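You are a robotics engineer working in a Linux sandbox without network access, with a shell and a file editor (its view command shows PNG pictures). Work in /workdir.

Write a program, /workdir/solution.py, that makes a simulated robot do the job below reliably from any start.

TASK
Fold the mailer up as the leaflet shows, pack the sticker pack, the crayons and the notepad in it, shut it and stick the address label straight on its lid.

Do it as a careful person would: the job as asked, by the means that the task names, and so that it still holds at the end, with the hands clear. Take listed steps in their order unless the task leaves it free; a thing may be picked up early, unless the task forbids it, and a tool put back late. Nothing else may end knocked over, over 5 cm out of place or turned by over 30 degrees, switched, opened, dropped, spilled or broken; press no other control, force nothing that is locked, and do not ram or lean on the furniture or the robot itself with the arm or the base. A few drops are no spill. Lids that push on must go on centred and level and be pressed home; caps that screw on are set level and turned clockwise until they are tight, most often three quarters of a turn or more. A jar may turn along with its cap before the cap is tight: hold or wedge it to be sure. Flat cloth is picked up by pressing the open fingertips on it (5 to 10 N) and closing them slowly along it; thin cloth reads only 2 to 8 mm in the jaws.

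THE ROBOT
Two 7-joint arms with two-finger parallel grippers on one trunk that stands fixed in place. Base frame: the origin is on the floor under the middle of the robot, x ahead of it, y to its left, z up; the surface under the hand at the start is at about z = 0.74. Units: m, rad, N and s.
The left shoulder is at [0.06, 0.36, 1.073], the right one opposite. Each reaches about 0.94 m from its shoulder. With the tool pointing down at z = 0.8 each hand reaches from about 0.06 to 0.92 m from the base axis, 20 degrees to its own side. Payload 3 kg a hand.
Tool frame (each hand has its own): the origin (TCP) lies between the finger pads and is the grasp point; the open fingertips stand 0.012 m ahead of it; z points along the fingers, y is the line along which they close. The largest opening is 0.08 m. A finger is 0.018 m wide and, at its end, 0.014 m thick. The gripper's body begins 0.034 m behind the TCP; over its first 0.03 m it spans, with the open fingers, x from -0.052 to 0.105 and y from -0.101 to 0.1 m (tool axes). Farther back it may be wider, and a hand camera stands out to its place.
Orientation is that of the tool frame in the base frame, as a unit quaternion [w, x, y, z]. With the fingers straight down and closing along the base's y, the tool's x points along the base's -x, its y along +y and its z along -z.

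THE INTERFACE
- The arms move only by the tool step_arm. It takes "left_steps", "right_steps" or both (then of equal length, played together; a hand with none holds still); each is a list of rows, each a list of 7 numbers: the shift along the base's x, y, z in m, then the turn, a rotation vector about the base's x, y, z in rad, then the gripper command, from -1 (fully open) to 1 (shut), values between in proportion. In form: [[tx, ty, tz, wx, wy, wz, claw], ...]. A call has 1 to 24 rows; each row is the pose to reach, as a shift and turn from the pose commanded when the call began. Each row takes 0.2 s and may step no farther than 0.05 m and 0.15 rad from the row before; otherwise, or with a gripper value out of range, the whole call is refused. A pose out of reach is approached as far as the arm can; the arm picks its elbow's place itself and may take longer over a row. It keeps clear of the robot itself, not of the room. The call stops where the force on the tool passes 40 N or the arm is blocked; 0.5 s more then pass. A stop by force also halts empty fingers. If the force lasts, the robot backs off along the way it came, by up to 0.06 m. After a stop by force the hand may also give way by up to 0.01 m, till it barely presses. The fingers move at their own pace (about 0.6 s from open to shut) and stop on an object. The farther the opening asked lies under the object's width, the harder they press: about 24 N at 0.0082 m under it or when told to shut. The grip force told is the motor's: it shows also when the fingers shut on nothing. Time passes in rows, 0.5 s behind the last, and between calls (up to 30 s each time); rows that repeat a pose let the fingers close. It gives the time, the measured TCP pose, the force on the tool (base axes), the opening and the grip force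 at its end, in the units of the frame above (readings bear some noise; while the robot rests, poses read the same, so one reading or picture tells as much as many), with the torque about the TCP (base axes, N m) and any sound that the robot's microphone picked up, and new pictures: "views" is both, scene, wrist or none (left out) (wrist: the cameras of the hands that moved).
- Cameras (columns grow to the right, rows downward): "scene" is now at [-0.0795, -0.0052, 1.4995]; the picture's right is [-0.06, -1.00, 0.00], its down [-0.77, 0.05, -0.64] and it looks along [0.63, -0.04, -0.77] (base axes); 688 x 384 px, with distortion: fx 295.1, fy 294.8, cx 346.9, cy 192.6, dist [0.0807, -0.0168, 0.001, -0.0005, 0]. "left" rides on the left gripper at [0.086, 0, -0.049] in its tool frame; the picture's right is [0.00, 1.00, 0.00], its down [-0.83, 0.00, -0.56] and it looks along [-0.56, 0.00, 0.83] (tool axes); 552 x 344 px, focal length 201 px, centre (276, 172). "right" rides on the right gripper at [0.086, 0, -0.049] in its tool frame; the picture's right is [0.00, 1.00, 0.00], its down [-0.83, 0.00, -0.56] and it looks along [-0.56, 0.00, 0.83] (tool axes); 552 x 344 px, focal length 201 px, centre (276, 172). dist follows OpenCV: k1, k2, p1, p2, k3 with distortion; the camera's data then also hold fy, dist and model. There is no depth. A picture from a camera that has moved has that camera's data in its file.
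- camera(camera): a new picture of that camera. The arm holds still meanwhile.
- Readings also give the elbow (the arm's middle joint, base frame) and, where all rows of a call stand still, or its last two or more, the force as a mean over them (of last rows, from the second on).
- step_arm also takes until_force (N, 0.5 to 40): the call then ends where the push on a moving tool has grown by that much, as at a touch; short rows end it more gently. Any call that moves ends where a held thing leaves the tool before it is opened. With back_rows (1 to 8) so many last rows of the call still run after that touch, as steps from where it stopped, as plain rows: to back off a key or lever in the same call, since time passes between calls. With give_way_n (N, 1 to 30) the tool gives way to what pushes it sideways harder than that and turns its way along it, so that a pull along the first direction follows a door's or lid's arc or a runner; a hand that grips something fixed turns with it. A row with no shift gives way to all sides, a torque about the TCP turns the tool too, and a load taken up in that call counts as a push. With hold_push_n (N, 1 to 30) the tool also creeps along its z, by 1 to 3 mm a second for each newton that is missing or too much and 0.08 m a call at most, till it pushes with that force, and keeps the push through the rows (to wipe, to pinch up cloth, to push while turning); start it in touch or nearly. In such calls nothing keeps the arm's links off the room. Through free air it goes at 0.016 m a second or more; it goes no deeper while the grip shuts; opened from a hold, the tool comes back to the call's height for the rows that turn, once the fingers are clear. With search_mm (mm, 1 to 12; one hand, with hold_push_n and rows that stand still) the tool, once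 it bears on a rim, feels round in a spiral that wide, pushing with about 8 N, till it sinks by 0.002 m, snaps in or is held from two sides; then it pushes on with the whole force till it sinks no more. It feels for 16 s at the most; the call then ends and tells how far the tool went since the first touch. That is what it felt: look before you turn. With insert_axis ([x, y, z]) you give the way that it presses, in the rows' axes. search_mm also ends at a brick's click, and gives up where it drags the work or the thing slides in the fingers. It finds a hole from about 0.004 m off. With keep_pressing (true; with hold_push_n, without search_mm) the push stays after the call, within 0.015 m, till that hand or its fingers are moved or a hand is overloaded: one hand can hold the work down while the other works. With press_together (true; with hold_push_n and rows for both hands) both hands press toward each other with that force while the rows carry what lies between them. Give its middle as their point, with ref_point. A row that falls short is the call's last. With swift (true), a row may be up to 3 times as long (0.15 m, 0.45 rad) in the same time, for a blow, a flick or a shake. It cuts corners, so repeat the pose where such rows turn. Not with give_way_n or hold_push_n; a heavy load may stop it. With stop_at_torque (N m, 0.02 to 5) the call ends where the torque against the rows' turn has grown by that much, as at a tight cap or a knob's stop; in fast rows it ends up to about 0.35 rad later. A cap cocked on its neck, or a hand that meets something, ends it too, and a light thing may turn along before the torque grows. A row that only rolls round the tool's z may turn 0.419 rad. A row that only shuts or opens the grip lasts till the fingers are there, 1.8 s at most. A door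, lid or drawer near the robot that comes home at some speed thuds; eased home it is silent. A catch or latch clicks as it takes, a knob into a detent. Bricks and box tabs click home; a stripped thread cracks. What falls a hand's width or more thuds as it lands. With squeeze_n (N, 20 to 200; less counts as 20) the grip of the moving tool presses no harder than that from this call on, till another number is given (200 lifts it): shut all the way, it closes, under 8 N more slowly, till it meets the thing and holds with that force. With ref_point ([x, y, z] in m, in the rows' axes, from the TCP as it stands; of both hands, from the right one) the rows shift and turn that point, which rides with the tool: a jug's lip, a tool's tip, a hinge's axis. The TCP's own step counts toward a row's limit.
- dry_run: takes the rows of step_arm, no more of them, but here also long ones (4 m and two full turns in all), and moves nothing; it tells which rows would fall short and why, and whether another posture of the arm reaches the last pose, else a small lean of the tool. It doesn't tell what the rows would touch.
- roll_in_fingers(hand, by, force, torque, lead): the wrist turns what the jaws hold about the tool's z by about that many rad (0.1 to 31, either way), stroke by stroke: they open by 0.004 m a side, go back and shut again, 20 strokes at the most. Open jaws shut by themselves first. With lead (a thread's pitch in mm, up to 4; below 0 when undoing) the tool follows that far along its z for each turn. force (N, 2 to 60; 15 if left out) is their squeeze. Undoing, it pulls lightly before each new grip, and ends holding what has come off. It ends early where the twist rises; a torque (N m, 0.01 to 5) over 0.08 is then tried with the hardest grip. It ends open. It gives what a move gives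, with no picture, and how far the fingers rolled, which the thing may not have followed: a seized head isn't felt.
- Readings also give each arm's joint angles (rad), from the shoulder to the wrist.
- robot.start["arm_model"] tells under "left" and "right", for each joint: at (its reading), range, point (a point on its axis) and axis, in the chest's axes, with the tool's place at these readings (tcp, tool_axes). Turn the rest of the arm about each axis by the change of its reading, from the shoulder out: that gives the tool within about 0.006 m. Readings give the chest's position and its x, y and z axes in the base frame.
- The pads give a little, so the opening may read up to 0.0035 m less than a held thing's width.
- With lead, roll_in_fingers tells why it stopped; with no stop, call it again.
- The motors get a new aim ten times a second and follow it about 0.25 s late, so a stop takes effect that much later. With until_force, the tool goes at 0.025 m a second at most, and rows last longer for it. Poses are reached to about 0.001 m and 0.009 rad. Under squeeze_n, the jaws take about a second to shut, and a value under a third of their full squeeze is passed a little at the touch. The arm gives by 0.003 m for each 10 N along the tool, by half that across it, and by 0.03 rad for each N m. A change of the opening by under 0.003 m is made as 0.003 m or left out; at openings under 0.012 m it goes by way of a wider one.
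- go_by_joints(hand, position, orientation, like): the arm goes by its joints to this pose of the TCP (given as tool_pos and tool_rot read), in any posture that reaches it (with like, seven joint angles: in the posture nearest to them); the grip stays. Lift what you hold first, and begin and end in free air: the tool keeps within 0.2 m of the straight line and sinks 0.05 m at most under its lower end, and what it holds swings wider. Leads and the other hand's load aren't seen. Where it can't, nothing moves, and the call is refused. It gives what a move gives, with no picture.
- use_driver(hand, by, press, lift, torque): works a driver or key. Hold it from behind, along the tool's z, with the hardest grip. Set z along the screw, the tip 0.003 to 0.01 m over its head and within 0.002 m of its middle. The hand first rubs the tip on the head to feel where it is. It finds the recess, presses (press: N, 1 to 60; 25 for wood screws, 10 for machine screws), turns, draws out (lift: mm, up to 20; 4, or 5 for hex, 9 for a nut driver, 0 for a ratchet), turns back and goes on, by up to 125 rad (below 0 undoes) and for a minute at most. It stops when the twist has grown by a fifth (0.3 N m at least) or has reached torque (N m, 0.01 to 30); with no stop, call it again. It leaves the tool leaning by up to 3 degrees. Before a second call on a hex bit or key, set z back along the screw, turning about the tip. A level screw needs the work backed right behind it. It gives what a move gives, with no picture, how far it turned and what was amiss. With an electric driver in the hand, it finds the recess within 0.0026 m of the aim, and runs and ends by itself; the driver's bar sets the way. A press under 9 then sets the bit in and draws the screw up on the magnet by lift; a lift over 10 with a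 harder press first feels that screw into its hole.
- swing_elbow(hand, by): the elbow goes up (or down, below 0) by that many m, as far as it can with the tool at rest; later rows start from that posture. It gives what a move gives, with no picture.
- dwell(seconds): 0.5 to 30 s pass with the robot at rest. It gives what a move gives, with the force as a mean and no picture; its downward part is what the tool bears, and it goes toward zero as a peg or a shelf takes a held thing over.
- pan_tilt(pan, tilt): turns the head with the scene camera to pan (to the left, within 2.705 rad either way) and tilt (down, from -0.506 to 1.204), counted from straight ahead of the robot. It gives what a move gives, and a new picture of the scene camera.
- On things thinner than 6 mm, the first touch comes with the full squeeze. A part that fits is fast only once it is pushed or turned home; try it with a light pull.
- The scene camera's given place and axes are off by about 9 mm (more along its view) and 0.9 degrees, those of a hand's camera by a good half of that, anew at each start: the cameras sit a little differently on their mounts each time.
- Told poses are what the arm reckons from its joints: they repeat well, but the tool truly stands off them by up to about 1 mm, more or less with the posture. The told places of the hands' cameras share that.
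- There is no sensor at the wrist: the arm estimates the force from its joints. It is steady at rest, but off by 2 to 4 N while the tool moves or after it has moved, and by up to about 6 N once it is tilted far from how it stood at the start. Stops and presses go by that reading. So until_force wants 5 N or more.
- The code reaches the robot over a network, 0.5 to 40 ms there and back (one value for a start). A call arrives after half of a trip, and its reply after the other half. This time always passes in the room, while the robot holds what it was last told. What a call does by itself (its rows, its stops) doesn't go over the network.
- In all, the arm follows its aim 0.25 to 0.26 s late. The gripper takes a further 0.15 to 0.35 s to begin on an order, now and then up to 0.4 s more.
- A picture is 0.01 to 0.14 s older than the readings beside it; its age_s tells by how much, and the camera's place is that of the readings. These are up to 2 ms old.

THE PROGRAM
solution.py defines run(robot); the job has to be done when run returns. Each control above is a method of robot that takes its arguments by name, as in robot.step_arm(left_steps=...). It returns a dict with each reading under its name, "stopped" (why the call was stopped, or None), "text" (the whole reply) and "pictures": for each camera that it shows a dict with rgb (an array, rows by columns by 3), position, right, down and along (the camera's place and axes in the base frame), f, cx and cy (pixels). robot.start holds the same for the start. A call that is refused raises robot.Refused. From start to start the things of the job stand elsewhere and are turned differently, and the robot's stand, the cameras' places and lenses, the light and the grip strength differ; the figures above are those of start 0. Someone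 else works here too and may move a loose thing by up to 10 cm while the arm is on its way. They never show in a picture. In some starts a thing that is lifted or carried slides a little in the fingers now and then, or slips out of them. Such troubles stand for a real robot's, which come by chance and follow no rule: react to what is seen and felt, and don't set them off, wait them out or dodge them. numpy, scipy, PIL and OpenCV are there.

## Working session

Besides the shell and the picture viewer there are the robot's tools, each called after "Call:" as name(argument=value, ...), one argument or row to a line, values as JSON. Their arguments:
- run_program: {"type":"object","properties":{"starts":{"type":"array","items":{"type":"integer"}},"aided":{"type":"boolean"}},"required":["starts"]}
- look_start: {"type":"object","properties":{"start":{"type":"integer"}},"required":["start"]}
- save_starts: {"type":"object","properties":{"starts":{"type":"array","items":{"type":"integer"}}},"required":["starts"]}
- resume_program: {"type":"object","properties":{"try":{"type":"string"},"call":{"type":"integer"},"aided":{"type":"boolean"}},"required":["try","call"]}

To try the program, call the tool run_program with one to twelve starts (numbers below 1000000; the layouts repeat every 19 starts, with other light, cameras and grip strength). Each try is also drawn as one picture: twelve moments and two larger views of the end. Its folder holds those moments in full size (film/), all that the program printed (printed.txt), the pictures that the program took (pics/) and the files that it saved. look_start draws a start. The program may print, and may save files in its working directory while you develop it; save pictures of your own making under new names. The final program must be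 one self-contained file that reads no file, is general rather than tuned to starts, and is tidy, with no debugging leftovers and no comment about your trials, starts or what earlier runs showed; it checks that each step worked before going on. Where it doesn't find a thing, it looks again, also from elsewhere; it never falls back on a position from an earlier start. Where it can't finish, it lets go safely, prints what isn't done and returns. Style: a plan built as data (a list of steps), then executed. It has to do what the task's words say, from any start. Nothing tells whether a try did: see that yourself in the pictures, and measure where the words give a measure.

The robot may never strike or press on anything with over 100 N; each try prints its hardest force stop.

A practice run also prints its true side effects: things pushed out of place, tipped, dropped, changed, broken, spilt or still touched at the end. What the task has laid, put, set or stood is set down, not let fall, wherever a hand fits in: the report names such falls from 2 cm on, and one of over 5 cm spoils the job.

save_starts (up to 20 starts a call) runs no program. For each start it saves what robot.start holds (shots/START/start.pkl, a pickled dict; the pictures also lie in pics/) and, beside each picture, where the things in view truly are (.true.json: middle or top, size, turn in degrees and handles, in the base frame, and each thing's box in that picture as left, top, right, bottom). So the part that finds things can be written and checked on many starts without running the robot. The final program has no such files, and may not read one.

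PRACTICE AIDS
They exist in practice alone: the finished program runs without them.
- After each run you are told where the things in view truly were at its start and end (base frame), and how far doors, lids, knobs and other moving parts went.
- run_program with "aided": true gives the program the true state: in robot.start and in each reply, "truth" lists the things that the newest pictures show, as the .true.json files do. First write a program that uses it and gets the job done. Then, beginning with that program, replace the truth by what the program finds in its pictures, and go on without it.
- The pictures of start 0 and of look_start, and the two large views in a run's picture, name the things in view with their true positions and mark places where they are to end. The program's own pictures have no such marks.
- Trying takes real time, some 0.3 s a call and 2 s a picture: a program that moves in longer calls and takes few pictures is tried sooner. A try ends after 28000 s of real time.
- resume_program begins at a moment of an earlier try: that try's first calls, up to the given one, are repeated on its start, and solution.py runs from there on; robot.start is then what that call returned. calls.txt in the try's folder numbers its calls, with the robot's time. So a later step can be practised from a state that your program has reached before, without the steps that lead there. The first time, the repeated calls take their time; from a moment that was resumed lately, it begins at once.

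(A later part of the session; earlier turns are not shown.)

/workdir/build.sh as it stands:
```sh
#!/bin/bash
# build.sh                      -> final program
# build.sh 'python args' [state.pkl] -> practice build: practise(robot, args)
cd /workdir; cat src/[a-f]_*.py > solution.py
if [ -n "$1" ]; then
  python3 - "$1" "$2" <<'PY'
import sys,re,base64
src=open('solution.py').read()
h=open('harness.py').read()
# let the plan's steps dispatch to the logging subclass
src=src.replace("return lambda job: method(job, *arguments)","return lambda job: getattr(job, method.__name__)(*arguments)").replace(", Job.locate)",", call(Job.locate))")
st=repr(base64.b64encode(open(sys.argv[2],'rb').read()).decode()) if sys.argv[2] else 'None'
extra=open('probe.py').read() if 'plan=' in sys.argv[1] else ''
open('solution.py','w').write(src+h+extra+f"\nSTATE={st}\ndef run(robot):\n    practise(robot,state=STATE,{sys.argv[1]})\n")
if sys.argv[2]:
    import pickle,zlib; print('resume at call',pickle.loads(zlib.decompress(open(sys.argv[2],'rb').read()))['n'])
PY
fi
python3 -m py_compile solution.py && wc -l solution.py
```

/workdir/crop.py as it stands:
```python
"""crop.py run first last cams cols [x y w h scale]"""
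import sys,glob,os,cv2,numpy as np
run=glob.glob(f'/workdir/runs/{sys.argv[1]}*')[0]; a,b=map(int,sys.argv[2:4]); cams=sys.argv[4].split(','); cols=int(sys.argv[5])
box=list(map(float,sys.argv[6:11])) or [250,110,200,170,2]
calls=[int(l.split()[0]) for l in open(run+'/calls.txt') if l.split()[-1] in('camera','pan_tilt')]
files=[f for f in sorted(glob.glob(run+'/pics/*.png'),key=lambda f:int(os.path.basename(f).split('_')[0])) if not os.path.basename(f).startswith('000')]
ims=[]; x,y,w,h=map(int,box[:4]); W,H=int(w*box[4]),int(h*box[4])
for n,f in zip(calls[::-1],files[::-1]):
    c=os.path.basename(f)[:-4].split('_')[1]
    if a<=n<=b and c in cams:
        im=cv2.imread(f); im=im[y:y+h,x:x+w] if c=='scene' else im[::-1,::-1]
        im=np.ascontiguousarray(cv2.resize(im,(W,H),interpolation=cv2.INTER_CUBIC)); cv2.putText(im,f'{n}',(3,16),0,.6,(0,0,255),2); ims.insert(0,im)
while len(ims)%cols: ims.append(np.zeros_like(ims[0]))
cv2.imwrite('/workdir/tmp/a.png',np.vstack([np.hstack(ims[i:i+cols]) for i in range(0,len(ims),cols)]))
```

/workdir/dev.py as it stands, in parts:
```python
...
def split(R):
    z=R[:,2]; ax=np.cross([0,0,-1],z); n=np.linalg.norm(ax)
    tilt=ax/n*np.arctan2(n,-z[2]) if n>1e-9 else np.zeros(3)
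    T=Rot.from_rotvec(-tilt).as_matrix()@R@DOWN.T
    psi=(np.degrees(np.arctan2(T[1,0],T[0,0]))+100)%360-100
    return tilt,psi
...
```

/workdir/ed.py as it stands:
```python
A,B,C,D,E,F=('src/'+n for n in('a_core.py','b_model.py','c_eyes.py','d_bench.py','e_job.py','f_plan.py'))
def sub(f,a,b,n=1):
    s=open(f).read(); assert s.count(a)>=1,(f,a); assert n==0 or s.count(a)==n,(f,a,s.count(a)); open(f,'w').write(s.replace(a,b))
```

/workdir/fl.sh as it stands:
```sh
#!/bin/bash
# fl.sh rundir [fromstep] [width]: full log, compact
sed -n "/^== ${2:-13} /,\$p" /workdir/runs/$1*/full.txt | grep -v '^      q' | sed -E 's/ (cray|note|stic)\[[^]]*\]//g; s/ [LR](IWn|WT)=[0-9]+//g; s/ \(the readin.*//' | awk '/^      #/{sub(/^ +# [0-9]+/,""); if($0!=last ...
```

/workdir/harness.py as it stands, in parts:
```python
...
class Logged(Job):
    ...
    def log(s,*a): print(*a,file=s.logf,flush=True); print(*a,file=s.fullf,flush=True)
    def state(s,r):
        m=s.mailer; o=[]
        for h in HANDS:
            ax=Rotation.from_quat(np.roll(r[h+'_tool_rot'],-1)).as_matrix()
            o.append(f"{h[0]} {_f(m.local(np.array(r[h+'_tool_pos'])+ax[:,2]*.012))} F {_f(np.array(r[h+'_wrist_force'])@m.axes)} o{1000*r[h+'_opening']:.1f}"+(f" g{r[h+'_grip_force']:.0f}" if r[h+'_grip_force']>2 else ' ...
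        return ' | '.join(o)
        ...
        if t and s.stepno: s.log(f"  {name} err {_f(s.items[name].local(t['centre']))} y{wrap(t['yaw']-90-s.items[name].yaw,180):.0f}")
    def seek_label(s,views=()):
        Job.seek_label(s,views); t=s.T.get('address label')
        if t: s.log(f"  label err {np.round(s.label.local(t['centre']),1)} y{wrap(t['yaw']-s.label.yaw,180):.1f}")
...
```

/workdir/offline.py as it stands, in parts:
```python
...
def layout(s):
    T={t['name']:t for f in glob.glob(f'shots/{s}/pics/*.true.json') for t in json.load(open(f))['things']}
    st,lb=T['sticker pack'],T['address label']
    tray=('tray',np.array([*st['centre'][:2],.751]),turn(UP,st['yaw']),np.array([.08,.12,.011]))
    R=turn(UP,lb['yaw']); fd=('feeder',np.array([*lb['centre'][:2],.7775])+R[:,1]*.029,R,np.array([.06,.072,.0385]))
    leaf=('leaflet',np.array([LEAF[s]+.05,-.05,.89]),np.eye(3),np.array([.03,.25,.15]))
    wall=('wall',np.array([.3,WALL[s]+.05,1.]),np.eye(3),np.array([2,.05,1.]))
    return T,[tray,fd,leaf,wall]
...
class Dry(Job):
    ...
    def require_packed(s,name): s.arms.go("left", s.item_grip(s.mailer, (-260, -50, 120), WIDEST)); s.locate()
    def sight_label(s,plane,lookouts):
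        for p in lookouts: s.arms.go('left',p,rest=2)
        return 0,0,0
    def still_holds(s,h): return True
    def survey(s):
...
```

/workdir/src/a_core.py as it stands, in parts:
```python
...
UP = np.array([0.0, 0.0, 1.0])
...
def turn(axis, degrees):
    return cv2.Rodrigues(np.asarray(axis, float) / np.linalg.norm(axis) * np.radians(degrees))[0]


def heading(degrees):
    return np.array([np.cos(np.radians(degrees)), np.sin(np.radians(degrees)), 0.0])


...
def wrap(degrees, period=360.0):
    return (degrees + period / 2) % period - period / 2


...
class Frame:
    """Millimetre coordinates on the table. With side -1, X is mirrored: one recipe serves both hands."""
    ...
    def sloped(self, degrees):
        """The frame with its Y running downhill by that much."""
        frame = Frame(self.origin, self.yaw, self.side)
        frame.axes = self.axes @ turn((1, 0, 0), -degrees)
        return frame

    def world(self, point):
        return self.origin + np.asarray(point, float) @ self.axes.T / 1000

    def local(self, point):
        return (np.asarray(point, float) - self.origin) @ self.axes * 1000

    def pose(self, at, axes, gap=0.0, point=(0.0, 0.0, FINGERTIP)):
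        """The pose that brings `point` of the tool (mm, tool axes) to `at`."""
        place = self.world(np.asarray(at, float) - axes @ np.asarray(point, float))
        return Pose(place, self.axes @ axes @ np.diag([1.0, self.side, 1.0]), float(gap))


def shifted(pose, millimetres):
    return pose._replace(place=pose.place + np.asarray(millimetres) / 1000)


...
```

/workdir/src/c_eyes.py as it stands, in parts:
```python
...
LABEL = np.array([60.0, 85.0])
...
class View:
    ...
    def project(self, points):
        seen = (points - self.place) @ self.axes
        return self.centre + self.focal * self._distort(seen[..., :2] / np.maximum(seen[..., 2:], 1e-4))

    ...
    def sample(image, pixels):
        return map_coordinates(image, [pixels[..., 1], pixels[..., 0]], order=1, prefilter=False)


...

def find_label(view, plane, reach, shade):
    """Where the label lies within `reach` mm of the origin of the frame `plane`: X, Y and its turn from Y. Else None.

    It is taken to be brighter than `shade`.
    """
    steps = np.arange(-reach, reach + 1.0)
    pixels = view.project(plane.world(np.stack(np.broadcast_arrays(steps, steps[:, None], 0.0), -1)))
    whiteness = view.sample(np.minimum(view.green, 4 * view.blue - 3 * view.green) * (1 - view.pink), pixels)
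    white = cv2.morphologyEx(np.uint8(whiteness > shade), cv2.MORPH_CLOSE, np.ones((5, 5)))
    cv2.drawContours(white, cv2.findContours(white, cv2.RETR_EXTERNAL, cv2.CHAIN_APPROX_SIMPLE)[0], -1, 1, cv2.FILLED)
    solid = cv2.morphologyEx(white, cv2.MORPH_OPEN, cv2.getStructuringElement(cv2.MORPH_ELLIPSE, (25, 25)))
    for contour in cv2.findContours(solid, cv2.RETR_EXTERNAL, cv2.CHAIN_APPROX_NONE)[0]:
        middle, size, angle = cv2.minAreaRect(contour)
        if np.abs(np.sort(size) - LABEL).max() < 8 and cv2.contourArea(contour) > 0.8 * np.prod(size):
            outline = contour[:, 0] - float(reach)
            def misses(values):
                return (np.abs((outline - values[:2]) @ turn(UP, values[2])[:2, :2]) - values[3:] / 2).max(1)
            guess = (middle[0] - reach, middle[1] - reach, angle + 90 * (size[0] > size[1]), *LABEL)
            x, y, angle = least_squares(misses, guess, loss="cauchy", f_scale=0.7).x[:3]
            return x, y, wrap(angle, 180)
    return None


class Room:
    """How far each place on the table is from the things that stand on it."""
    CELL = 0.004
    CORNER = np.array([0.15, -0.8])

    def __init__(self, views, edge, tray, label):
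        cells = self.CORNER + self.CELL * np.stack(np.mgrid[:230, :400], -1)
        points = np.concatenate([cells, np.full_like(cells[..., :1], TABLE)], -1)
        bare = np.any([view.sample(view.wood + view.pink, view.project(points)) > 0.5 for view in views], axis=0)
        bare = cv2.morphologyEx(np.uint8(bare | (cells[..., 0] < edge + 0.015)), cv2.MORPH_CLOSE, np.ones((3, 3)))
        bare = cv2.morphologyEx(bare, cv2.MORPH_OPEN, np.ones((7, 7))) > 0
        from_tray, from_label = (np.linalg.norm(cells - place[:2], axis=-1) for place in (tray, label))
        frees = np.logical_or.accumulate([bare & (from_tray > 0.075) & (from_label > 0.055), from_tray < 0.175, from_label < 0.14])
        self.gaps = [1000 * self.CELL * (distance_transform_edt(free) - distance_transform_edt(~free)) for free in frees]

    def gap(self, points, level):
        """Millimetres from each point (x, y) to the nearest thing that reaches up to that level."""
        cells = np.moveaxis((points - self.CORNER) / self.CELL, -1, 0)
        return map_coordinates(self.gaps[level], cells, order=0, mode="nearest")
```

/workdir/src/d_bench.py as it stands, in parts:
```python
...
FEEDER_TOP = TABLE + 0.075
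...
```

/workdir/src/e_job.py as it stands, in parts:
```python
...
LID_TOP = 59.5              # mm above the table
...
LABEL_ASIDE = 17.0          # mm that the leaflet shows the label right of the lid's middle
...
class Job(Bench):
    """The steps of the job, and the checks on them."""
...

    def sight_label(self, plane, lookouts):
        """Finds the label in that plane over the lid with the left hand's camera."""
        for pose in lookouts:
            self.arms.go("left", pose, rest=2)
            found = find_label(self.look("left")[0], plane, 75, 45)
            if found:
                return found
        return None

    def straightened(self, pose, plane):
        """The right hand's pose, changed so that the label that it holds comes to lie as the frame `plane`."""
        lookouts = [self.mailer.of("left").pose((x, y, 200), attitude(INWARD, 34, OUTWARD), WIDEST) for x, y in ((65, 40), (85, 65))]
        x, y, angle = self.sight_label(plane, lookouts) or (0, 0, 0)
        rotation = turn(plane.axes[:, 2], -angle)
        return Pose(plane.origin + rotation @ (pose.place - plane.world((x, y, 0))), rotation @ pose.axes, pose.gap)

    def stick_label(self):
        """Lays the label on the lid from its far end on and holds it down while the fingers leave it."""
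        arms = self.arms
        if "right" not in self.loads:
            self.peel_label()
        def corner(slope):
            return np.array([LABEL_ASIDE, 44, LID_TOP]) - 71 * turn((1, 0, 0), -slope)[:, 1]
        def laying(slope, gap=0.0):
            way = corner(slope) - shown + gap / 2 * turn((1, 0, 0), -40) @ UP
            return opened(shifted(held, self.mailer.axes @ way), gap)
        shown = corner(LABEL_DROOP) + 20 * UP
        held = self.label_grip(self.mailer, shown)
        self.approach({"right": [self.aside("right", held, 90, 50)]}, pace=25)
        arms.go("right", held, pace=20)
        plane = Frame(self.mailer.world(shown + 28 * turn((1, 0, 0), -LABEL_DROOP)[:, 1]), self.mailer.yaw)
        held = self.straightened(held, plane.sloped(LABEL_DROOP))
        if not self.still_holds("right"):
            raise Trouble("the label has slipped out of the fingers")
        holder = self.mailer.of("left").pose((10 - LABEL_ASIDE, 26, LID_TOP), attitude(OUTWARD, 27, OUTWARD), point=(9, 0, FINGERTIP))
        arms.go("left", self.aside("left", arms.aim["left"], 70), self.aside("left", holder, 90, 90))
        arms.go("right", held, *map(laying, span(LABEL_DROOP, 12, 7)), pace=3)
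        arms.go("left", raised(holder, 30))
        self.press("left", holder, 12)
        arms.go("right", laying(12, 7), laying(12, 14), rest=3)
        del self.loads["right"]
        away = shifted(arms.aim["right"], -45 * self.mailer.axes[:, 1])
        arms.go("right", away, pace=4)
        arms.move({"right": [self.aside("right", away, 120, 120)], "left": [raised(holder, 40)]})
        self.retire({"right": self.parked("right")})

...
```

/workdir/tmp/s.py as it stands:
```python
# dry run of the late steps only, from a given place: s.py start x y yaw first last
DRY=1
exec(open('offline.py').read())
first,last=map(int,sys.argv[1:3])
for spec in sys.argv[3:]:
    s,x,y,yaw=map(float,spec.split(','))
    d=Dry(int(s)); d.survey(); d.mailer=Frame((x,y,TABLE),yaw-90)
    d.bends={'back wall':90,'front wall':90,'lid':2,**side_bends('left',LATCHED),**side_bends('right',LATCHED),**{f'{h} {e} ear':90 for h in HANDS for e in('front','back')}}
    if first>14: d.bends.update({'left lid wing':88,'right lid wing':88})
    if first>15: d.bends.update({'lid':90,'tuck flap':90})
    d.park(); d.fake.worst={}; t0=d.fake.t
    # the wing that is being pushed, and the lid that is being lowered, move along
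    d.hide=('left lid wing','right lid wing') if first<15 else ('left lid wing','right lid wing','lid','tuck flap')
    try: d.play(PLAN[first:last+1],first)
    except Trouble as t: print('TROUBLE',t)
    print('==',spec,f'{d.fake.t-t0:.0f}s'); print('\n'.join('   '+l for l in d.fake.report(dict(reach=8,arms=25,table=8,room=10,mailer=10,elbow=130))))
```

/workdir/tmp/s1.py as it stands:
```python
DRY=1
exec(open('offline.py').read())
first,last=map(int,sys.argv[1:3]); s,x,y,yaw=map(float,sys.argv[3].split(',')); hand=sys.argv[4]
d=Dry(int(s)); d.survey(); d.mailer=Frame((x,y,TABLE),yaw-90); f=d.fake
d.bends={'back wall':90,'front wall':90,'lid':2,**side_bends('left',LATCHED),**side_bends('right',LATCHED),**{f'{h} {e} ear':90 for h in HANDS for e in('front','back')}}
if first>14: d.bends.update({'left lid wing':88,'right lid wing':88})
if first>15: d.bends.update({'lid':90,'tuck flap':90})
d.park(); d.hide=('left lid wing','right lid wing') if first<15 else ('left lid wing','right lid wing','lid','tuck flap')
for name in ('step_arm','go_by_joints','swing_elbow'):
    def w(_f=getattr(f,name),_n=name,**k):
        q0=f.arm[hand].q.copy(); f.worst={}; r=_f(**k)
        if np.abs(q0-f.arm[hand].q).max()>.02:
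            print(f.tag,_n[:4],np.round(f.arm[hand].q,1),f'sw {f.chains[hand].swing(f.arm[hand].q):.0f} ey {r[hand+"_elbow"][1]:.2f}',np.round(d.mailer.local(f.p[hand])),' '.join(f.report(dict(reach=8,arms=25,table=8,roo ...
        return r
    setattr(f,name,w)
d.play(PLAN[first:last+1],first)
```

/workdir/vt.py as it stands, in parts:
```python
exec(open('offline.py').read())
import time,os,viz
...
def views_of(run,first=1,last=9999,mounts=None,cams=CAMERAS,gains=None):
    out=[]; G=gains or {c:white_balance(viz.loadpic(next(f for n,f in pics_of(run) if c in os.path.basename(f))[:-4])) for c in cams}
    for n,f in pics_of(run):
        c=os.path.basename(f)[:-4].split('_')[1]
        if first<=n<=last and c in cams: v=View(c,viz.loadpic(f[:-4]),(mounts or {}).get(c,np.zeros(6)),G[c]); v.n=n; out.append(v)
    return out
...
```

```bash
cd /workdir && python3 tmp/s1.py 16 17 0,.47,0,0 left | cut -c1-200; python3 tmp/s1.py 16 16 0,.47,0,0 right | cut -c1-200
```

```text
16 step [ 0.1 -0.3  0.1  2.8  0.2  0.7 -0.3] sw -2 ey 0.35 [-289.  -36.  211.] 
16 step [ 0.1 -0.3  0.2  2.7  0.4  0.7 -0. ] sw -2 ey 0.35 [-248.  -22.  211.] 
16 step [ 0.1 -0.2  0.2  2.6  0.5  0.7  0.3] sw -2 ey 0.34 [-208.   -8.  210.] 
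16 step [ 0.1 -0.1  0.3  2.6  0.7  0.6  0.6] sw -2 ey 0.33 [-167.    6.  210.] 
16 step [ 0.1 -0.   0.3  2.5  0.8  0.6  0.9] sw -0 ey 0.33 [-126.   20.  210.] 
16 step [0.2 0.1 0.3 2.4 0.9 0.6 1.2] sw 1 ey 0.32 [-85.  35. 209.] 
16 step [0.2 0.1 0.3 2.4 1.  0.6 1.3] sw 2 ey 0.32 [-72.  39. 209.] 
16 step [0.1 0.1 0.3 2.3 0.9 0.7 1.3] sw 2 ey 0.32 [-92.  64. 209.] 
16 step [0.1 0.1 0.2 2.4 0.9 0.7 0.8] sw 1 ey 0.33 [-152.   60.  204.] 
16 step [0.1 0.1 0.3 2.4 0.9 0.7 0.4] sw 1 ey 0.33 [-142.   55.  198.] 
16 step [0.1 0.1 0.3 2.4 0.9 0.6 0.1] sw 1 ey 0.33 [-132.   50.  193.] 
16 step [ 0.1  0.1  0.3  2.4  0.9  0.6 -0.3] sw 2 ey 0.32 [-123.   46.  187.] 
16 step [ 0.1  0.1  0.3  2.4  0.9  0.6 -0.6] sw 2 ey 0.32 [-113.   41.  182.] 
16 step [ 0.1  0.1  0.4  2.4  0.9  0.5 -1. ] sw 2 ey 0.32 [-103.   36.  176.] 
16 step [ 0.1  0.1  0.4  2.4  0.9  0.5 -1.3] sw 3 ey 0.32 [-93.  32. 171.] 
16 step [ 0.1  0.1  0.4  2.4  0.8  0.5 -1.7] sw 4 ey 0.31 [-84.  27. 165.] 
16 step [ 0.1  0.2  0.4  2.4  0.8  0.5 -1.8] sw 4 ey 0.31 [-80.  25. 164.] 
16 step [ 0.2  0.4  0.5  2.3  0.8  0.3 -1.7] sw 11 ey 0.28 [ 10.  25. 104.] 16: arms 10 (box/slab)
16 step [ 0.2  0.5  0.5  2.2  0.8  0.2 -1.7] sw 13 ey 0.27 [10. 25. 79.] 16: arms 12 (slab/finger)
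16 step [ 0.2  0.5  0.5  2.2  0.8  0.2 -1.7] sw 14 ey 0.27 [10. 25. 70.] 16: arms 9 (slab/finger)
16 step [ 0.2  0.4  0.5  2.3  0.8  0.3 -1.6] sw 10 ey 0.28 [ 10.  25. 114.] 16: reach 4 (r j4), arms 18 (slab/finger)
17 step [ 0.7  0.4  0.   2.2  0.2  0.4 -1. ] sw 1 ey 0.23 [15.  6. 92.] 
17 step [ 0.8  0.4 -0.1  2.2  0.1  0.5 -0.9] sw -2 ey 0.21 [17. -1. 85.] 
17 step [ 0.8  0.5 -0.1  2.2  0.1  0.5 -0.9] sw -2 ey 0.21 [17. -1. 76.] 
17 step [ 0.8  0.5 -0.1  2.2  0.1  0.5 -0.9] sw -2 ey 0.21 [17. -1. 67.] 
17 step [ 0.8  0.4 -0.1  2.2  0.1  0.5 -0.9] sw -2 ey 0.21 [17. -1. 85.] 
17 step [ 0.8  0.5 -0.1  2.1  0.1  0.5 -0.8] sw -2 ey 0.20 [37. -1. 85.] 
17 step [ 0.8  0.5 -0.1  2.1  0.1  0.5 -0.8] sw -2 ey 0.20 [37. -1. 76.] 
17 step [ 0.8  0.5 -0.1  2.1  0.1  0.5 -0.8] sw -2 ey 0.20 [37. -1. 85.] 
17 step [ 0.8  0.4 -0.1  2.2  0.1  0.5 -0.9] sw -2 ey 0.22 [-3. -1. 85.] 
17 step [ 0.8  0.4 -0.1  2.2  0.1  0.5 -0.9] sw -2 ey 0.22 [-3. -1. 76.] 
17 step [ 0.8  0.4 -0.1  2.2  0.1  0.5 -0.9] sw -2 ey 0.21 [-3. -1. 67.] 
17 step [ 0.8  0.4 -0.1  2.2  0.1  0.5 -0.9] sw -2 ey 0.22 [-3. -1. 85.] 
17 step [ 0.8  0.4 -0.1  2.2  0.1  0.5 -0.9] sw -2 ey 0.21 [17. -1. 84.] 
17 step [ 0.8  0.5 -0.1  2.2  0.1  0.5 -0.9] sw -2 ey 0.21 [17. -1. 75.] 
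17 step [ 0.8  0.5 -0.1  2.2  0.1  0.5 -0.9] sw -2 ey 0.20 [17. -1. 67.] 
17 step [ 0.8  0.4 -0.1  2.2  0.1  0.5 -0.9] sw -2 ey 0.21 [17. -1. 84.] 
17 step [ 0.8  0.5 -0.1  2.1  0.1  0.5 -0.8] sw -2 ey 0.20 [37. -1. 84.] 
17 step [ 0.8  0.5 -0.1  2.1  0.1  0.5 -0.8] sw -2 ey 0.20 [37. -1. 75.] 
17 step [ 0.8  0.5 -0.1  2.1  0.1  0.5 -0.8] sw -2 ey 0.20 [37. -1. 84.] 
17 step [ 0.8  0.4 -0.1  2.2  0.1  0.5 -0.9] sw -2 ey 0.22 [-3. -1. 84.] 
17 step [ 0.8  0.4 -0.1  2.2  0.1  0.5 -0.9] sw -2 ey 0.22 [-3. -1. 75.] 
17 step [ 0.8  0.5 -0.1  2.2  0.1  0.5 -0.9] sw -2 ey 0.21 [-3. -1. 67.] 
17 step [ 0.8  0.4 -0.1  2.2  0.1  0.5 -0.9] sw -2 ey 0.22 [-3. -1. 84.] 
17 step [ 0.8  0.4 -0.1  2.2  0.1  0.5 -0.9] sw -2 ey 0.21 [17. -1. 83.] 
17 step [ 0.8  0.5 -0.1  2.2  0.1  0.5 -0.9] sw -2 ey 0.21 [17. -1. 74.] 
17 step [ 0.8  0.5 -0.1  2.2  0.1  0.5 -0.9] sw -2 ey 0.20 [17. -1. 66.] 
17 step [ 0.8  0.4 -0.1  2.2  0.1  0.5 -0.9] sw -2 ey 0.21 [17. -1. 83.] 
17 step [ 0.8  0.5 -0.1  2.1  0.1  0.5 -0.8] sw -2 ey 0.20 [37. -1. 83.] 
17 step [ 0.8  0.5 -0.1  2.1  0.1  0.5 -0.8] sw -2 ey 0.20 [37. -1. 74.] 
17 step [ 0.8  0.5 -0.1  2.1  0.1  0.5 -0.8] sw -2 ey 0.20 [37. -1. 83.] 
17 step [ 0.8  0.4 -0.1  2.2  0.1  0.5 -0.9] sw -2 ey 0.22 [-3. -1. 83.] 
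17 step [ 0.8  0.4 -0.1  2.2  0.1  0.5 -0.9] sw -2 ey 0.22 [-3. -1. 74.] 
17 step [ 0.8  0.5 -0.1  2.2  0.1  0.5 -0.9] sw -2 ey 0.21 [-3. -1. 66.] 
17 step [ 0.8  0.4 -0.1  2.2  0.1  0.5 -0.9] sw -2 ey 0.22 [-3. -1. 83.] 
17 step [ 0.8  0.2 -0.1  2.2  0.   0.7 -0.9] sw -1 ey 0.25 [ -3.  -1. 159.] 
17 step [ 0.8  0.2 -0.1  2.2  0.   0.8 -0.9] sw -1 ey 0.26 [  7.  -1. 201.] 
17 step [ 0.8  0.1 -0.1  2.3  0.   0.7 -0.9] sw -1 ey 0.28 [-33.  -1. 201.] 
17 step [ 0.8  0.1 -0.1  2.4  0.   0.7 -1. ] sw -0 ey 0.30 [-73.  -1. 201.] 
17>locate step [ 0.7 -0.2 -0.2  2.6 -0.1  0.7 -0.7] sw 2 ey 0.36 [-183.  -22.  205.] 
17>locate step [ 0.5 -0.3 -0.3  2.8 -0.2  0.7 -0.5] sw 6 ey 0.40 [-293.  -43.  210.] 
17>locate step [ 0.4 -0.4 -0.3  2.8 -0.2  0.7 -0.5] sw 8 ey 0.40 [-330.  -51.  211.] 
16 step [ 0.1 -0.2 -0.2  2.7 -0.1  0.7 -0.4] sw 2 ey -0.37 [385.  -5. 214.] 
16 step [ 0.  -0.1 -0.2  2.5 -0.   0.7 -0.2] sw 1 ey -0.38 [440.  41. 216.] 
16 step [-0.  -0.3 -0.3  2.6 -0.1  0.8 -0.2] sw 4 ey -0.38 [481.  -9. 236.] 
16 go_b [-0.8  0.1  0.2  2.7  1.3  1.2 -0.5] sw 1 ey -0.42 [444. -20. 174.] 
16 step [-0.8  0.3  0.2  2.6  1.4  1.1 -0.7] sw 4 ey -0.48 [444. -20.  87.] 
16 step [-0.8  0.4  0.2  2.5  1.4  1.1 -0.7] sw 5 ey -0.49 [443.  22.  87.] 16: room -2 (r finger/feeder)
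16 step [-0.8  0.2  0.3  2.5  1.4  1.1 -0.5] sw 3 ey -0.44 [443.  45. 168.] 16: room -6 (r finger/feeder)
16 step [-0.8  0.1  0.3  2.5  1.4  1.2 -0.4] sw 2 ey -0.43 [443.  45. 184.] 
16 step [-0.3 -0.1  0.8  2.7  2.4  0.8 -0.6] sw -3 ey -0.32 [110. -17. 190.] 
16 step [-0.2  0.3  0.8  2.5  2.7  0.7 -1. ] sw 12 ey -0.33 [ 20. -17. 140.] 
16 step [-0.1  0.5  0.7  2.5  2.7  0.8 -1.2] sw 16 ey -0.33 [ 20. -37.  84.] 16: reach 8 (r j5), mailer 4 (r box/m right wall top)
16 step [-0.1  0.4  0.7  2.6  2.8  0.9 -1.2] sw 15 ey -0.32 [ 20. -77.  89.] 16: reach 3 (r j5), arms 1 (slab/finger), mailer 8 (r slab/m front wall)
16 step [-0.2 -0.4  0.7  3.   2.4  0.9 -0.4] sw -15 ey -0.30 [140. -77. 209.] 16: reach 4 (r j4), arms 18 (slab/finger)
16 go_b [ 0.1 -0.5 -0.2  2.8 -0.1  0.9 -0.7] sw 6 ey -0.39 [380. -50. 262.] 
16 step [ 0.2 -0.4 -0.1  2.8 -0.1  0.7 -0.6] sw 3 ey -0.38 [330. -50. 212.] 
```

```bash
cd /workdir && python3 - <<'E'
exec(open('ed.py').read())
sub(E,'''pose((10 - LABEL_ASIDE, 26, LID_TOP)''','''pose((17 - LABEL_ASIDE, 26, LID_TOP)''')
sub(E,'''        away = shifted(arms.aim["right"], -45 * self.mailer.axes[:, 1])
''','''        away = shifted(arms.aim["right"], self.mailer.axes @ (10, -40, 0))
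''')
sub('harness.py','''    def seek_label(s,views=()):''','''    def sight_label(s,plane,lookouts):
        r=Job.sight_label(s,plane,lookouts); t=s.T.get('address label')
        s.log('  sight',None if r is None else np.round(r,1),f"true {np.round(plane.local(t['centre']),1)} y{wrap(t['yaw']-s.mailer.yaw,180):.1f} t{t.get('tilt')}" if t else ''); return r
    def seek_label(s,views=()):''')
E
python3 tmp/s.py 16 16 0,.47,0,0; ./build.sh "first=16,last=17,tries=1" runs/065_start0/stateEND.pkl
```

```text
== 0,.47,0,0 60s
   16: reach 4 (r j4), arms 5 (slab/finger), room -6 (r finger/feeder), mailer 4 (r box/m right wall top)
resume at call 491
1654 solution.py
```

Call:
resume_program(
  try="runs/065_start0",
  call=491,
  aided=true,
)

```text
start 0: the program ran to its end; ended at 741 s after 88 calls; force stops 0; side effects: none; picture: runs/067_start0/film.png
truly, at the start (base frame, m): mailer middle [0.471, -0.109, 0.741], turned -103.0 degrees; sticker pack middle [0.639, 0.254, 0.752], turned -17.0 degrees; mailer inside top [0.475, -0.11, 0.743], turned -103.0 degrees; crayons middle [0.662, 0.329, 0.753], turned -15.0 degrees; notepad middle [0.616, 0.176, 0.752], turned -18.0 degrees; address label middle [0.531, -0.439, 0.815], turned -89.0 degrees; order tray middle [0.64, 0.255, 0.745], turned -17.0 degrees; mailer left inner wall middle [0.516, 0.078, 0.741], turned to 0.0 degrees (shut 90.0, open 0.0); mailer right wall top middle [0.434, -0.264, 0.741], turned to 0.0 degrees (shut 90.0, open 0.0); mailer right outer wall middle [0.441, -0.233, 0.741], turned to -0.0 degrees (shut 90.0, open 0.0); mailer right back ear middle [0.527, -0.247, 0.741], turned to 0.0 degrees (shut 90.0, open 0.0); mailer right inner wall middle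 [0.426, -0.295, 0.741], turned to 0.0 degrees (shut 90.0, open 0.0); mailer left wall top middle [0.508, 0.047, 0.741], turned to 0.0 degrees (shut 90.0, open 0.0); mailer right front ear middle [0.358, -0.206, 0.741], turned to -0.0 degrees (shut 90.0, open 0.0); mailer right lid wing middle [0.616, -0.255, 0.741], turned to 0.0 degrees (shut 90.0, open 0.0); label feeder middle [0.572, -0.438, 0.777], turned -89.0 degrees
truly, at the end (base frame, m): address label middle [0.475, -0.018, 0.799], turned -87.0 degrees; label feeder middle [0.573, -0.438, 0.777], turned -89.0 degrees; mailer left wall top middle [0.469, 0.096, 0.8], turned to 82.2 degrees (shut 90.0, open 0.0); mailer right wall top middle [0.477, -0.094, 0.8], turned to 83.9 degrees (shut 90.0, open 0.0); mailer left outer wall middle [0.468, 0.1, 0.771], turned to 89.6 degrees (shut 90.0, open 0.0); mailer right outer wall middle [0.477, -0.097, 0.771], turned to 89.5 degrees (shut 90.0, open 0.0); mailer left inner wall middle [0.469, 0.093, 0.772], turned to 97.0 degrees (shut 90.0, open 0.0); mailer right inner wall middle [0.477, -0.09, 0.772], turned to 95.3 degrees (shut 90.0, open 0.0); order tray middle [0.64, 0.255, 0.745], turned -17.0 degrees; mailer lid middle [0.473, 0.001, 0.797], turned to 91.5 degrees (shut 90.0, open 0.0); mailer front wall middle [0.413, -0.001, 0.77], turned to 89.4 degrees (shut 90.0, open 0.0)
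truly, parts that move: mailer left inner wall turns from 90 (shut) to 0 (open) degrees: 0 at the start, 0 to 97 on the way, 97 at the end; mailer right wall top turns from 90 (shut) to 0 (open) degrees: 0 at the start, 0 to 83.9 on the way, 83.9 at the end; mailer right outer wall turns from 90 (shut) to 0 (open) degrees: -0 at the start, -0 to 89.5 on the way, 89.5 at the end; mailer right back ear turns from 90 (shut) to 0 (open) degrees: 0 at the start, 0 to 0 on the way, 0 at the end; mailer right inner wall turns from 90 (shut) to 0 (open) degrees: 0 at the start, 0 to 95.4 on the way, 95.3 at the end; mailer left wall top turns from 90 (shut) to 0 (open) degrees: 0 at the start, 0 to 82.2 on the way, 82.2 at the end; mailer right front ear turns from 90 (shut) to 0 (open) degrees: -0 at the start, -0 to -0 on the way, -0 at the end; mailer right lid wing turns from 90 (shut) to 0 (open) degrees: 0 at the start, 0 to 89 on the way, 89 at the end
```

```bash
cd /workdir; ./fl.sh 067 16 170 | tail -62; python3 crop.py 067 500 700 left 3 0 0 552 344 1
```

```text
519 t=671 stick_label:1413 l -128,51,183 F -1,0,-1 o50.8 | r 11,-10,135 F -0,-1,3 o0.3 g24  
520 t=672 stick_label:1413 l -120,46,177 F -2,0,0 o41.8 | r 11,-10,135 F -0,-1,2 o0.3 g24  
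521 t=674 stick_label:1413 l -111,42,172 F 1,0,-1 o31.6 | r 11,-10,135 F -0,-1,2 o0.3 g24  
522 t=675 stick_label:1413 l -102,37,166 F -0,-1,-1 o22.6 | r 11,-10,135 F -0,-2,2 o0.3 g24  
523 t=676 stick_label:1413 l -94,32,161 F -1,-1,-1 o12.7 | r 11,-10,135 F -0,-1,2 o0.3 g24  
524 t=677 stick_label:1413 l -85,27,155 F -1,1,1 o3.1 | r 11,-10,135 F -1,-2,2 o0.3 g24  
525 t=678 stick_label:1413 l -82,26,154 F 0,-2,1 o0.0 g18 | r 11,-10,135 F -1,-1,2 o0.3 g24  
526 t=683 stick_label:1414 l -82,26,154 F -0,-2,1 o0.0 g19 | r 11,-30,79 F -1,-1,3 o0.3 g23  
527 t=684 stick_label:1415 l 8,26,94 F -2,0,-2 o0.0 g19 | r 11,-30,79 F -2,-1,2 o0.3 g24  
528 t=685 press:953 l 8,26,69 F -1,0,-2 o0.0 g19 | r 11,-30,79 F -1,-2,2 o0.3 g24  
529 t=687 press:954 l 8,26,64 F -4,-2,9 o0.0 g19 | r 11,-30,79 F -1,-1,2 o0.3 g24  
530 t=688 stick_label:1417 l 9,26,64 F -3,-1,8 o0.0 g19 | r 11,-26,84 F -1,-2,2 o14.3  
531 t=691 stick_label:1420 l 9,26,64 F -3,-0,8 o0.0 g19 | r 21,-66,85 F -1,0,2 o14.3  
532 t=693 stick_label:1421 l 7,26,104 F -2,-1,-1 o0.0 g19 | r 141,-66,204 F -1,-2,1 o14.3  
533 t=697 go_by_joints retire:739 l 8,25,104 F -1,1,-0 o0.0 g19 | r 378,-67,250 F 1,1,-0 o14.3  
534 t=698 retire:741 l 7,26,104 F -2,1,-3 o0.0 g20 | r 328,-65,200 F 0,1,-0 o80.0  
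== 17 press the label down (call 534, t=698)
535 t=699 smooth_label:1429 l 14,7,81 F -3,-0,-0 o0.0 g19 | r 328,-65,201 F 0,1,-0 o80.0  
536 t=700 smooth_label:1429 l 17,-0,73 F -1,0,0 o0.0 g19 | r 328,-65,200 F -0,1,-1 o80.0  
537 t=700 press:953 l 17,0,65 F -1,0,1 o0.0 g19 | r 328,-65,200 F 0,1,-1 o80.0  
538 t=702 press:954 l 17,-1,59 F -4,-1,6 o0.0 g18 | r 328,-65,201 F 0,1,-0 o80.0  
539 t=703 smooth_label:1431 l 16,-1,73 F -1,-0,0 o0.0 g19 | r 328,-65,200 F 1,1,-1 o80.0  
540 t=704 smooth_label:1429 l 37,-1,73 F -1,-1,-1 o0.0 g18 | r 328,-65,200 F 0,1,-1 o80.0  
541 t=705 press:953 l 37,-1,64 F -2,-1,0 o0.0 g19 | r 328,-65,200 F 0,1,-1 o80.0  
542 t=706 press:954 l 38,-0,59 F -3,-4,7 o0.0 g19 | r 328,-65,201 F 1,1,-1 o80.0  
543 t=707 smooth_label:1431 l 37,-0,73 F -1,-1,0 o0.0 g19 | r 328,-65,200 F 1,1,-1 o80.0  
544 t=708 smooth_label:1429 l -3,-1,74 F -2,1,0 o0.0 g18 | r 328,-65,200 F 1,1,-2 o80.0  
545 t=709 press:953 l -3,-1,64 F -1,-0,1 o0.0 g19 | r 328,-65,200 F 1,1,-2 o80.0  
546 t=710 press:954 l -3,-1,59 F -2,-1,8 o0.0 g19 | r 328,-65,201 F 1,1,-2 o80.0  
547 t=711 smooth_label:1431 l -3,-1,74 F -0,-0,1 o0.0 g19 | r 328,-65,200 F 1,1,-2 o80.0  
548 t=712 smooth_label:1429 l 17,-0,73 F -3,0,-0 o27.9 | r 328,-65,200 F 1,1,-1 o80.0  
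549 t=713 press:953 l 17,-0,64 F -0,0,1 o27.9 | r 328,-65,201 F 1,1,-1 o80.0  
550 t=714 press:954 l 17,0,59 F -3,-2,10 o27.3 | r 328,-65,201 F 1,1,-1 o80.0  
551 t=715 smooth_label:1431 l 17,-0,72 F -0,-1,1 o27.9 | r 328,-65,200 F 2,1,-1 o80.0  
552 t=716 smooth_label:1429 l 37,-0,73 F 1,-0,-1 o27.9 | r 328,-65,200 F 1,1,-1 o80.0  
553 t=717 press:953 l 37,-0,64 F -0,-2,-1 o27.9 | r 328,-65,201 F 1,1,-1 o80.0  
554 t=718 press:954 l 37,0,60 F -2,-4,8 o27.6 | r 328,-65,201 F 1,1,-1 o80.0  
555 t=719 smooth_label:1431 l 37,-0,72 F 0,-0,-1 o27.9 | r 328,-65,200 F 1,1,-1 o80.0  
556 t=720 smooth_label:1429 l -3,-0,73 F -1,-1,2 o27.9 | r 328,-65,200 F 1,0,-1 o80.0  
557 t=721 press:953 l -3,-1,63 F -0,2,1 o27.9 | r 328,-65,201 F 1,0,-1 o80.0  
558 t=722 press:954 l -3,-0,60 F -3,-3,10 o27.3 | r 328,-65,201 F 1,0,-1 o80.0  
559 t=723 smooth_label:1431 l -3,-0,72 F -1,0,2 o27.9 | r 328,-65,200 F 0,0,-1 o80.0  
560 t=724 smooth_label:1429 l 17,-0,72 F -0,-0,0 o56.1 | r 328,-65,200 F 1,1,-1 o80.0  
561 t=725 press:953 l 17,-1,63 F -1,0,1 o56.1 | r 328,-65,200 F 0,1,-1 o80.0  
562 t=726 press:954 l 17,0,60 F -3,-4,11 o55.2 | r 328,-65,201 F 1,0,-2 o80.0  
563 t=727 smooth_label:1431 l 16,-0,72 F -1,-0,1 o56.1 | r 328,-65,200 F 1,1,-1 o80.0  
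564 t=728 smooth_label:1429 l 37,-1,72 F 1,0,1 o56.1 | r 328,-65,201 F 1,1,-1 o80.0  
565 t=729 press:953 l 37,-0,63 F -2,1,-1 o56.1 | r 328,-65,200 F 1,1,-1 o80.0  
566 t=731 press:954 l 37,0,60 F -4,-3,11 o55.2 | r 328,-65,201 F 1,1,-1 o80.0  
567 t=731 smooth_label:1431 l 37,-1,72 F -1,-0,-2 o56.1 | r 328,-65,200 F 1,0,-0 o80.0  
568 t=732 smooth_label:1429 l -3,-0,72 F -1,0,0 o56.1 | r 328,-65,200 F 1,1,0 o80.0  
569 t=733 press:953 l -3,-0,63 F 0,1,-1 o56.1 | r 328,-65,200 F 1,1,0 o80.0  
570 t=735 press:954 l -3,0,60 F -4,-4,11 o55.2 | r 328,-65,201 F 1,1,0 o80.0  
571 t=735 smooth_label:1431 l -3,-1,72 F -1,-1,-2 o56.1 | r 328,-65,200 F 1,1,0 o80.0  
572 t=736 smooth_label:1432 l -3,-0,148 F 1,-1,-0 o56.1 | r 328,-65,200 F 1,1,0 o80.0  
573 t=738 sight_label:1381 l 6,-0,189 F -1,1,-1 o80.0 | r 328,-65,200 F 1,0,1 o80.0  
  sight [ 4.5  2.6 -0.6] true [ 2.8  2.4 -0.5] y0.4 t2
575 t=740 go_by_joints retire:739 l -382,-33,250 F -0,-1,0 o80.0 | r 328,-65,200 F 1,0,-0 o80.0  
576 t=741 retire:741 l -332,-35,200 F -1,1,1 o80.0 | r 328,-65,200 F 0,-0,-1 o80.0  
  #579 t=741 at 0.473,0.001,3 [0.96] TF:90 L:89 BW:88 || M[-0,0,1 y0.4 t0] addr[19,1,59 y0 t2] LLW=90 L=92 RLW=89 TF=88
END call 579 t=741 []
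```

View /workdir/tmp/a.png

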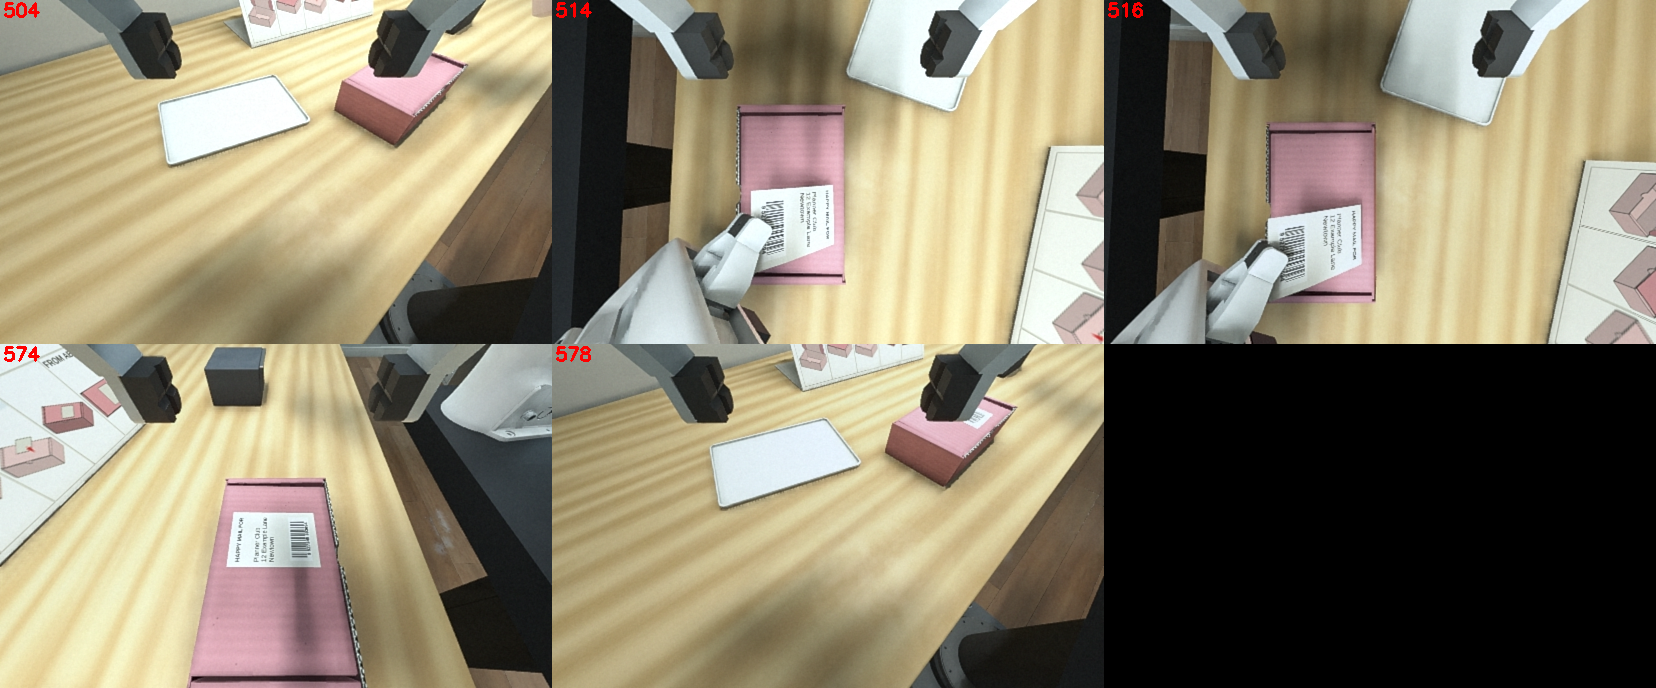

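```bash
cd /workdir && python3 - <<'E'
exec(open('ed.py').read())
s=open(C).read(); a=s.index('def find_label'); b=s.index('class Room')
s=s[:a]+'''def find_label(view, plane, reach, shade, start=-np.inf):
    """Where the label lies within `reach` mm of the origin of the frame `plane`: X, Y and its turn from Y. Else None.

    It is taken to be brighter than `shade`. What lies before Y = `start` is hidden.
    """
    steps = np.arange(-reach, reach + 1.0)
    pixels = view.project(plane.world(np.stack(np.broadcast_arrays(steps, steps[:, None], 0.0), -1)))
    whiteness = view.sample(np.minimum(view.green, 4 * view.blue - 3 * view.green) * (1 - view.pink), pixels)
    white = cv2.morphologyEx(np.uint8((whiteness > shade) & (steps[:, None] > start)), cv2.MORPH_CLOSE, np.ones((5, 5)))
    cv2.drawContours(white, cv2.findContours(white, cv2.RETR_EXTERNAL, cv2.CHAIN_APPROX_SIMPLE)[0], -1, 1, cv2.FILLED)
    solid = cv2.morphologyEx(white, cv2.MORPH_OPEN, cv2.getStructuringElement(cv2.MORPH_ELLIPSE, (25, 25)))
    for contour in cv2.findContours(solid, cv2.RETR_EXTERNAL, cv2.CHAIN_APPROX_NONE)[0]:
        outline = contour[:, 0] - reach
        middle, size, angle = cv2.minAreaRect(outline)
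        width, length = size if abs(wrap(angle, 180)) < 45 else size[::-1]
        seen, angle = outline[outline[:, 1] > start + 4], wrap(angle, 90)
        fits = abs(length - LABEL[1]) < 8 or (len(seen) < len(outline) and 35 < length < LABEL[1])
        if fits and abs(width - LABEL[0]) < 8 and cv2.contourArea(contour) > 0.8 * width * length:
            def misses(values):
                beyond = np.abs((seen - values[:2]) @ turn(UP, values[2])[:2, :2]) - values[3:] / 2
                return np.append(beyond.max(1), 0.1 * (values[3:] - LABEL))
            guess = (*(middle + (length - LABEL[1]) / 2 * heading(angle + 90)[:2]), angle, *LABEL)
            return tuple(least_squares(misses, guess, loss="cauchy", f_scale=0.7).x[:3])
    return None


'''+s[b:]
open(C,'w').write(s)
sub(E,'def sight_label(self, plane, lookouts):','def sight_label(self, plane, lookouts, start=-np.inf):')
sub(E,'plane, 75, 45)','plane, 75, 45, start)')
sub(E,'self.sight_label(plane, lookouts) or','self.sight_label(plane, lookouts, -10) or')
sub(E,'((65, 40), (85, 65))','((85, 60), (65, 40))')
sub('harness.py','''def sight_label(s,plane,lookouts):
        r=Job.sight_label(s,plane,lookouts)''','''def sight_label(s,plane,*a):
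        r=Job.sight_label(s,plane,*a)''')
sub('offline.py','def sight_label(s,plane,lookouts):','def sight_label(s,plane,lookouts,start=0):')
E
grep sight runs/067_start0/log.txt; cat > tmp/g3.py <<'E'
exec(open('vt.py').read())
print([round(wrap(layout(s)[0]['address label']['yaw']+90)) for s in range(19)])
j=state('067_start0','17'); M=j['mailer']
corner=np.array([LABEL_ASIDE, 44, LID_TOP]) - 71 * turn((1, 0, 0), -46)[:, 1]+20*UP
plane=Frame(M.world(corner+28*turn((1,0,0),-46)[:,1]),M.yaw).sloped(46)
for v in views_of('067',514,516,j['mounts'],gains=j['gains']):
    for st in (-15,-10,-5,0): print(v.n,st,np.round(find_label(v,plane,75,45,st) or 99,1))
v=views_of('067',574,574,j['mounts'],gains=j['gains'])[0]
print(find_label(v,Frame(M.world((17,0,LID_TOP)),M.yaw),75,45))
# feeder, all runs with a survey
plane = Frame((0.58, -0.38, FEEDER_TOP), -90)
for f in sorted(glob.glob('runs/05[2-6]*/state01.pkl')):
    run=f.split('/')[1]; j=state(run,'01'); t=layout(int(run.split('start')[1])%19)[0]['address label']
    o=[]
    for v in views_of('runs/'+run,1,22,j['mounts']):
        if v.camera=='right':
            r=find_label(v,plane,300,135); o.append(None if r is None else np.round([*(plane.local(t['centre'])[:2]-r[:2]),wrap(t['yaw']+90-r[2],180)],1).tolist())
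    print(run,o)
E
python3 tmp/g3.py
```

```text
  sight None true [ 2.4  2.7 -0.7] y0.4 t46
  sight [ 4.5  2.6 -0.6] true [ 2.8  2.4 -0.5] y0.4 t2
[1, -5, -14, -13, 10, -24, 32, -11, -28, 16, 23, -14, 3, 16, 6, -27, -28, 7, -21]
514 -15 [2.1 0.  0.5]
514 -10 [ 2.3 -0.   1. ]
514 -5 [ 2.5 -0.1  1.7]
514 0 [ 3.  -0.2  2.7]
516 -15 [ 2.  -0.6 -0. ]
516 -10 [ 2.  -0.6  0. ]
516 -5 [ 2.  -0.6  0. ]
516 0 [ 2.  -0.6  0. ]
(np.float64(4.543581350888848), np.float64(2.616932038184251), np.float64(-0.5564602393323416))
052_start3 [[2.1, -2.5, 0.2], [1.8, -1.2, -0.1], None, None]
052_start5 [[0.3, -0.7, 0.1], [1.0, -0.2, 0.2], None, None]
052_start7 [[0.8, -1.3, -0.3], [1.0, -1.2, -0.2], None, None]
053_start0 [[2.0, -1.4, -0.3], [2.7, -2.4, -0.4], None, None]
053_start11 [[0.9, -2.0, -0.9], [1.3, -1.4, -0.6], None, None]
053_start4 [[-0.0, -0.8, -0.5], [0.1, -0.3, -0.1], None, None]
053_start5 [[0.1, -0.8, 0.3], [1.0, -0.5, 0.3], None, None]
056_start0 [[2.1, -1.3, -0.3], [2.6, -2.2, -0.2], None, None]
056_start1 [[1.3, 0.4, -0.4], [0.9, 0.3, -0.4], None, None]
056_start11 [[1.0, -2.0, -0.9], [1.3, -1.6, -0.7], None, None]
056_start14 [[0.5, -1.2, -0.1], [0.6, -1.3, 0.2], None, None]
```

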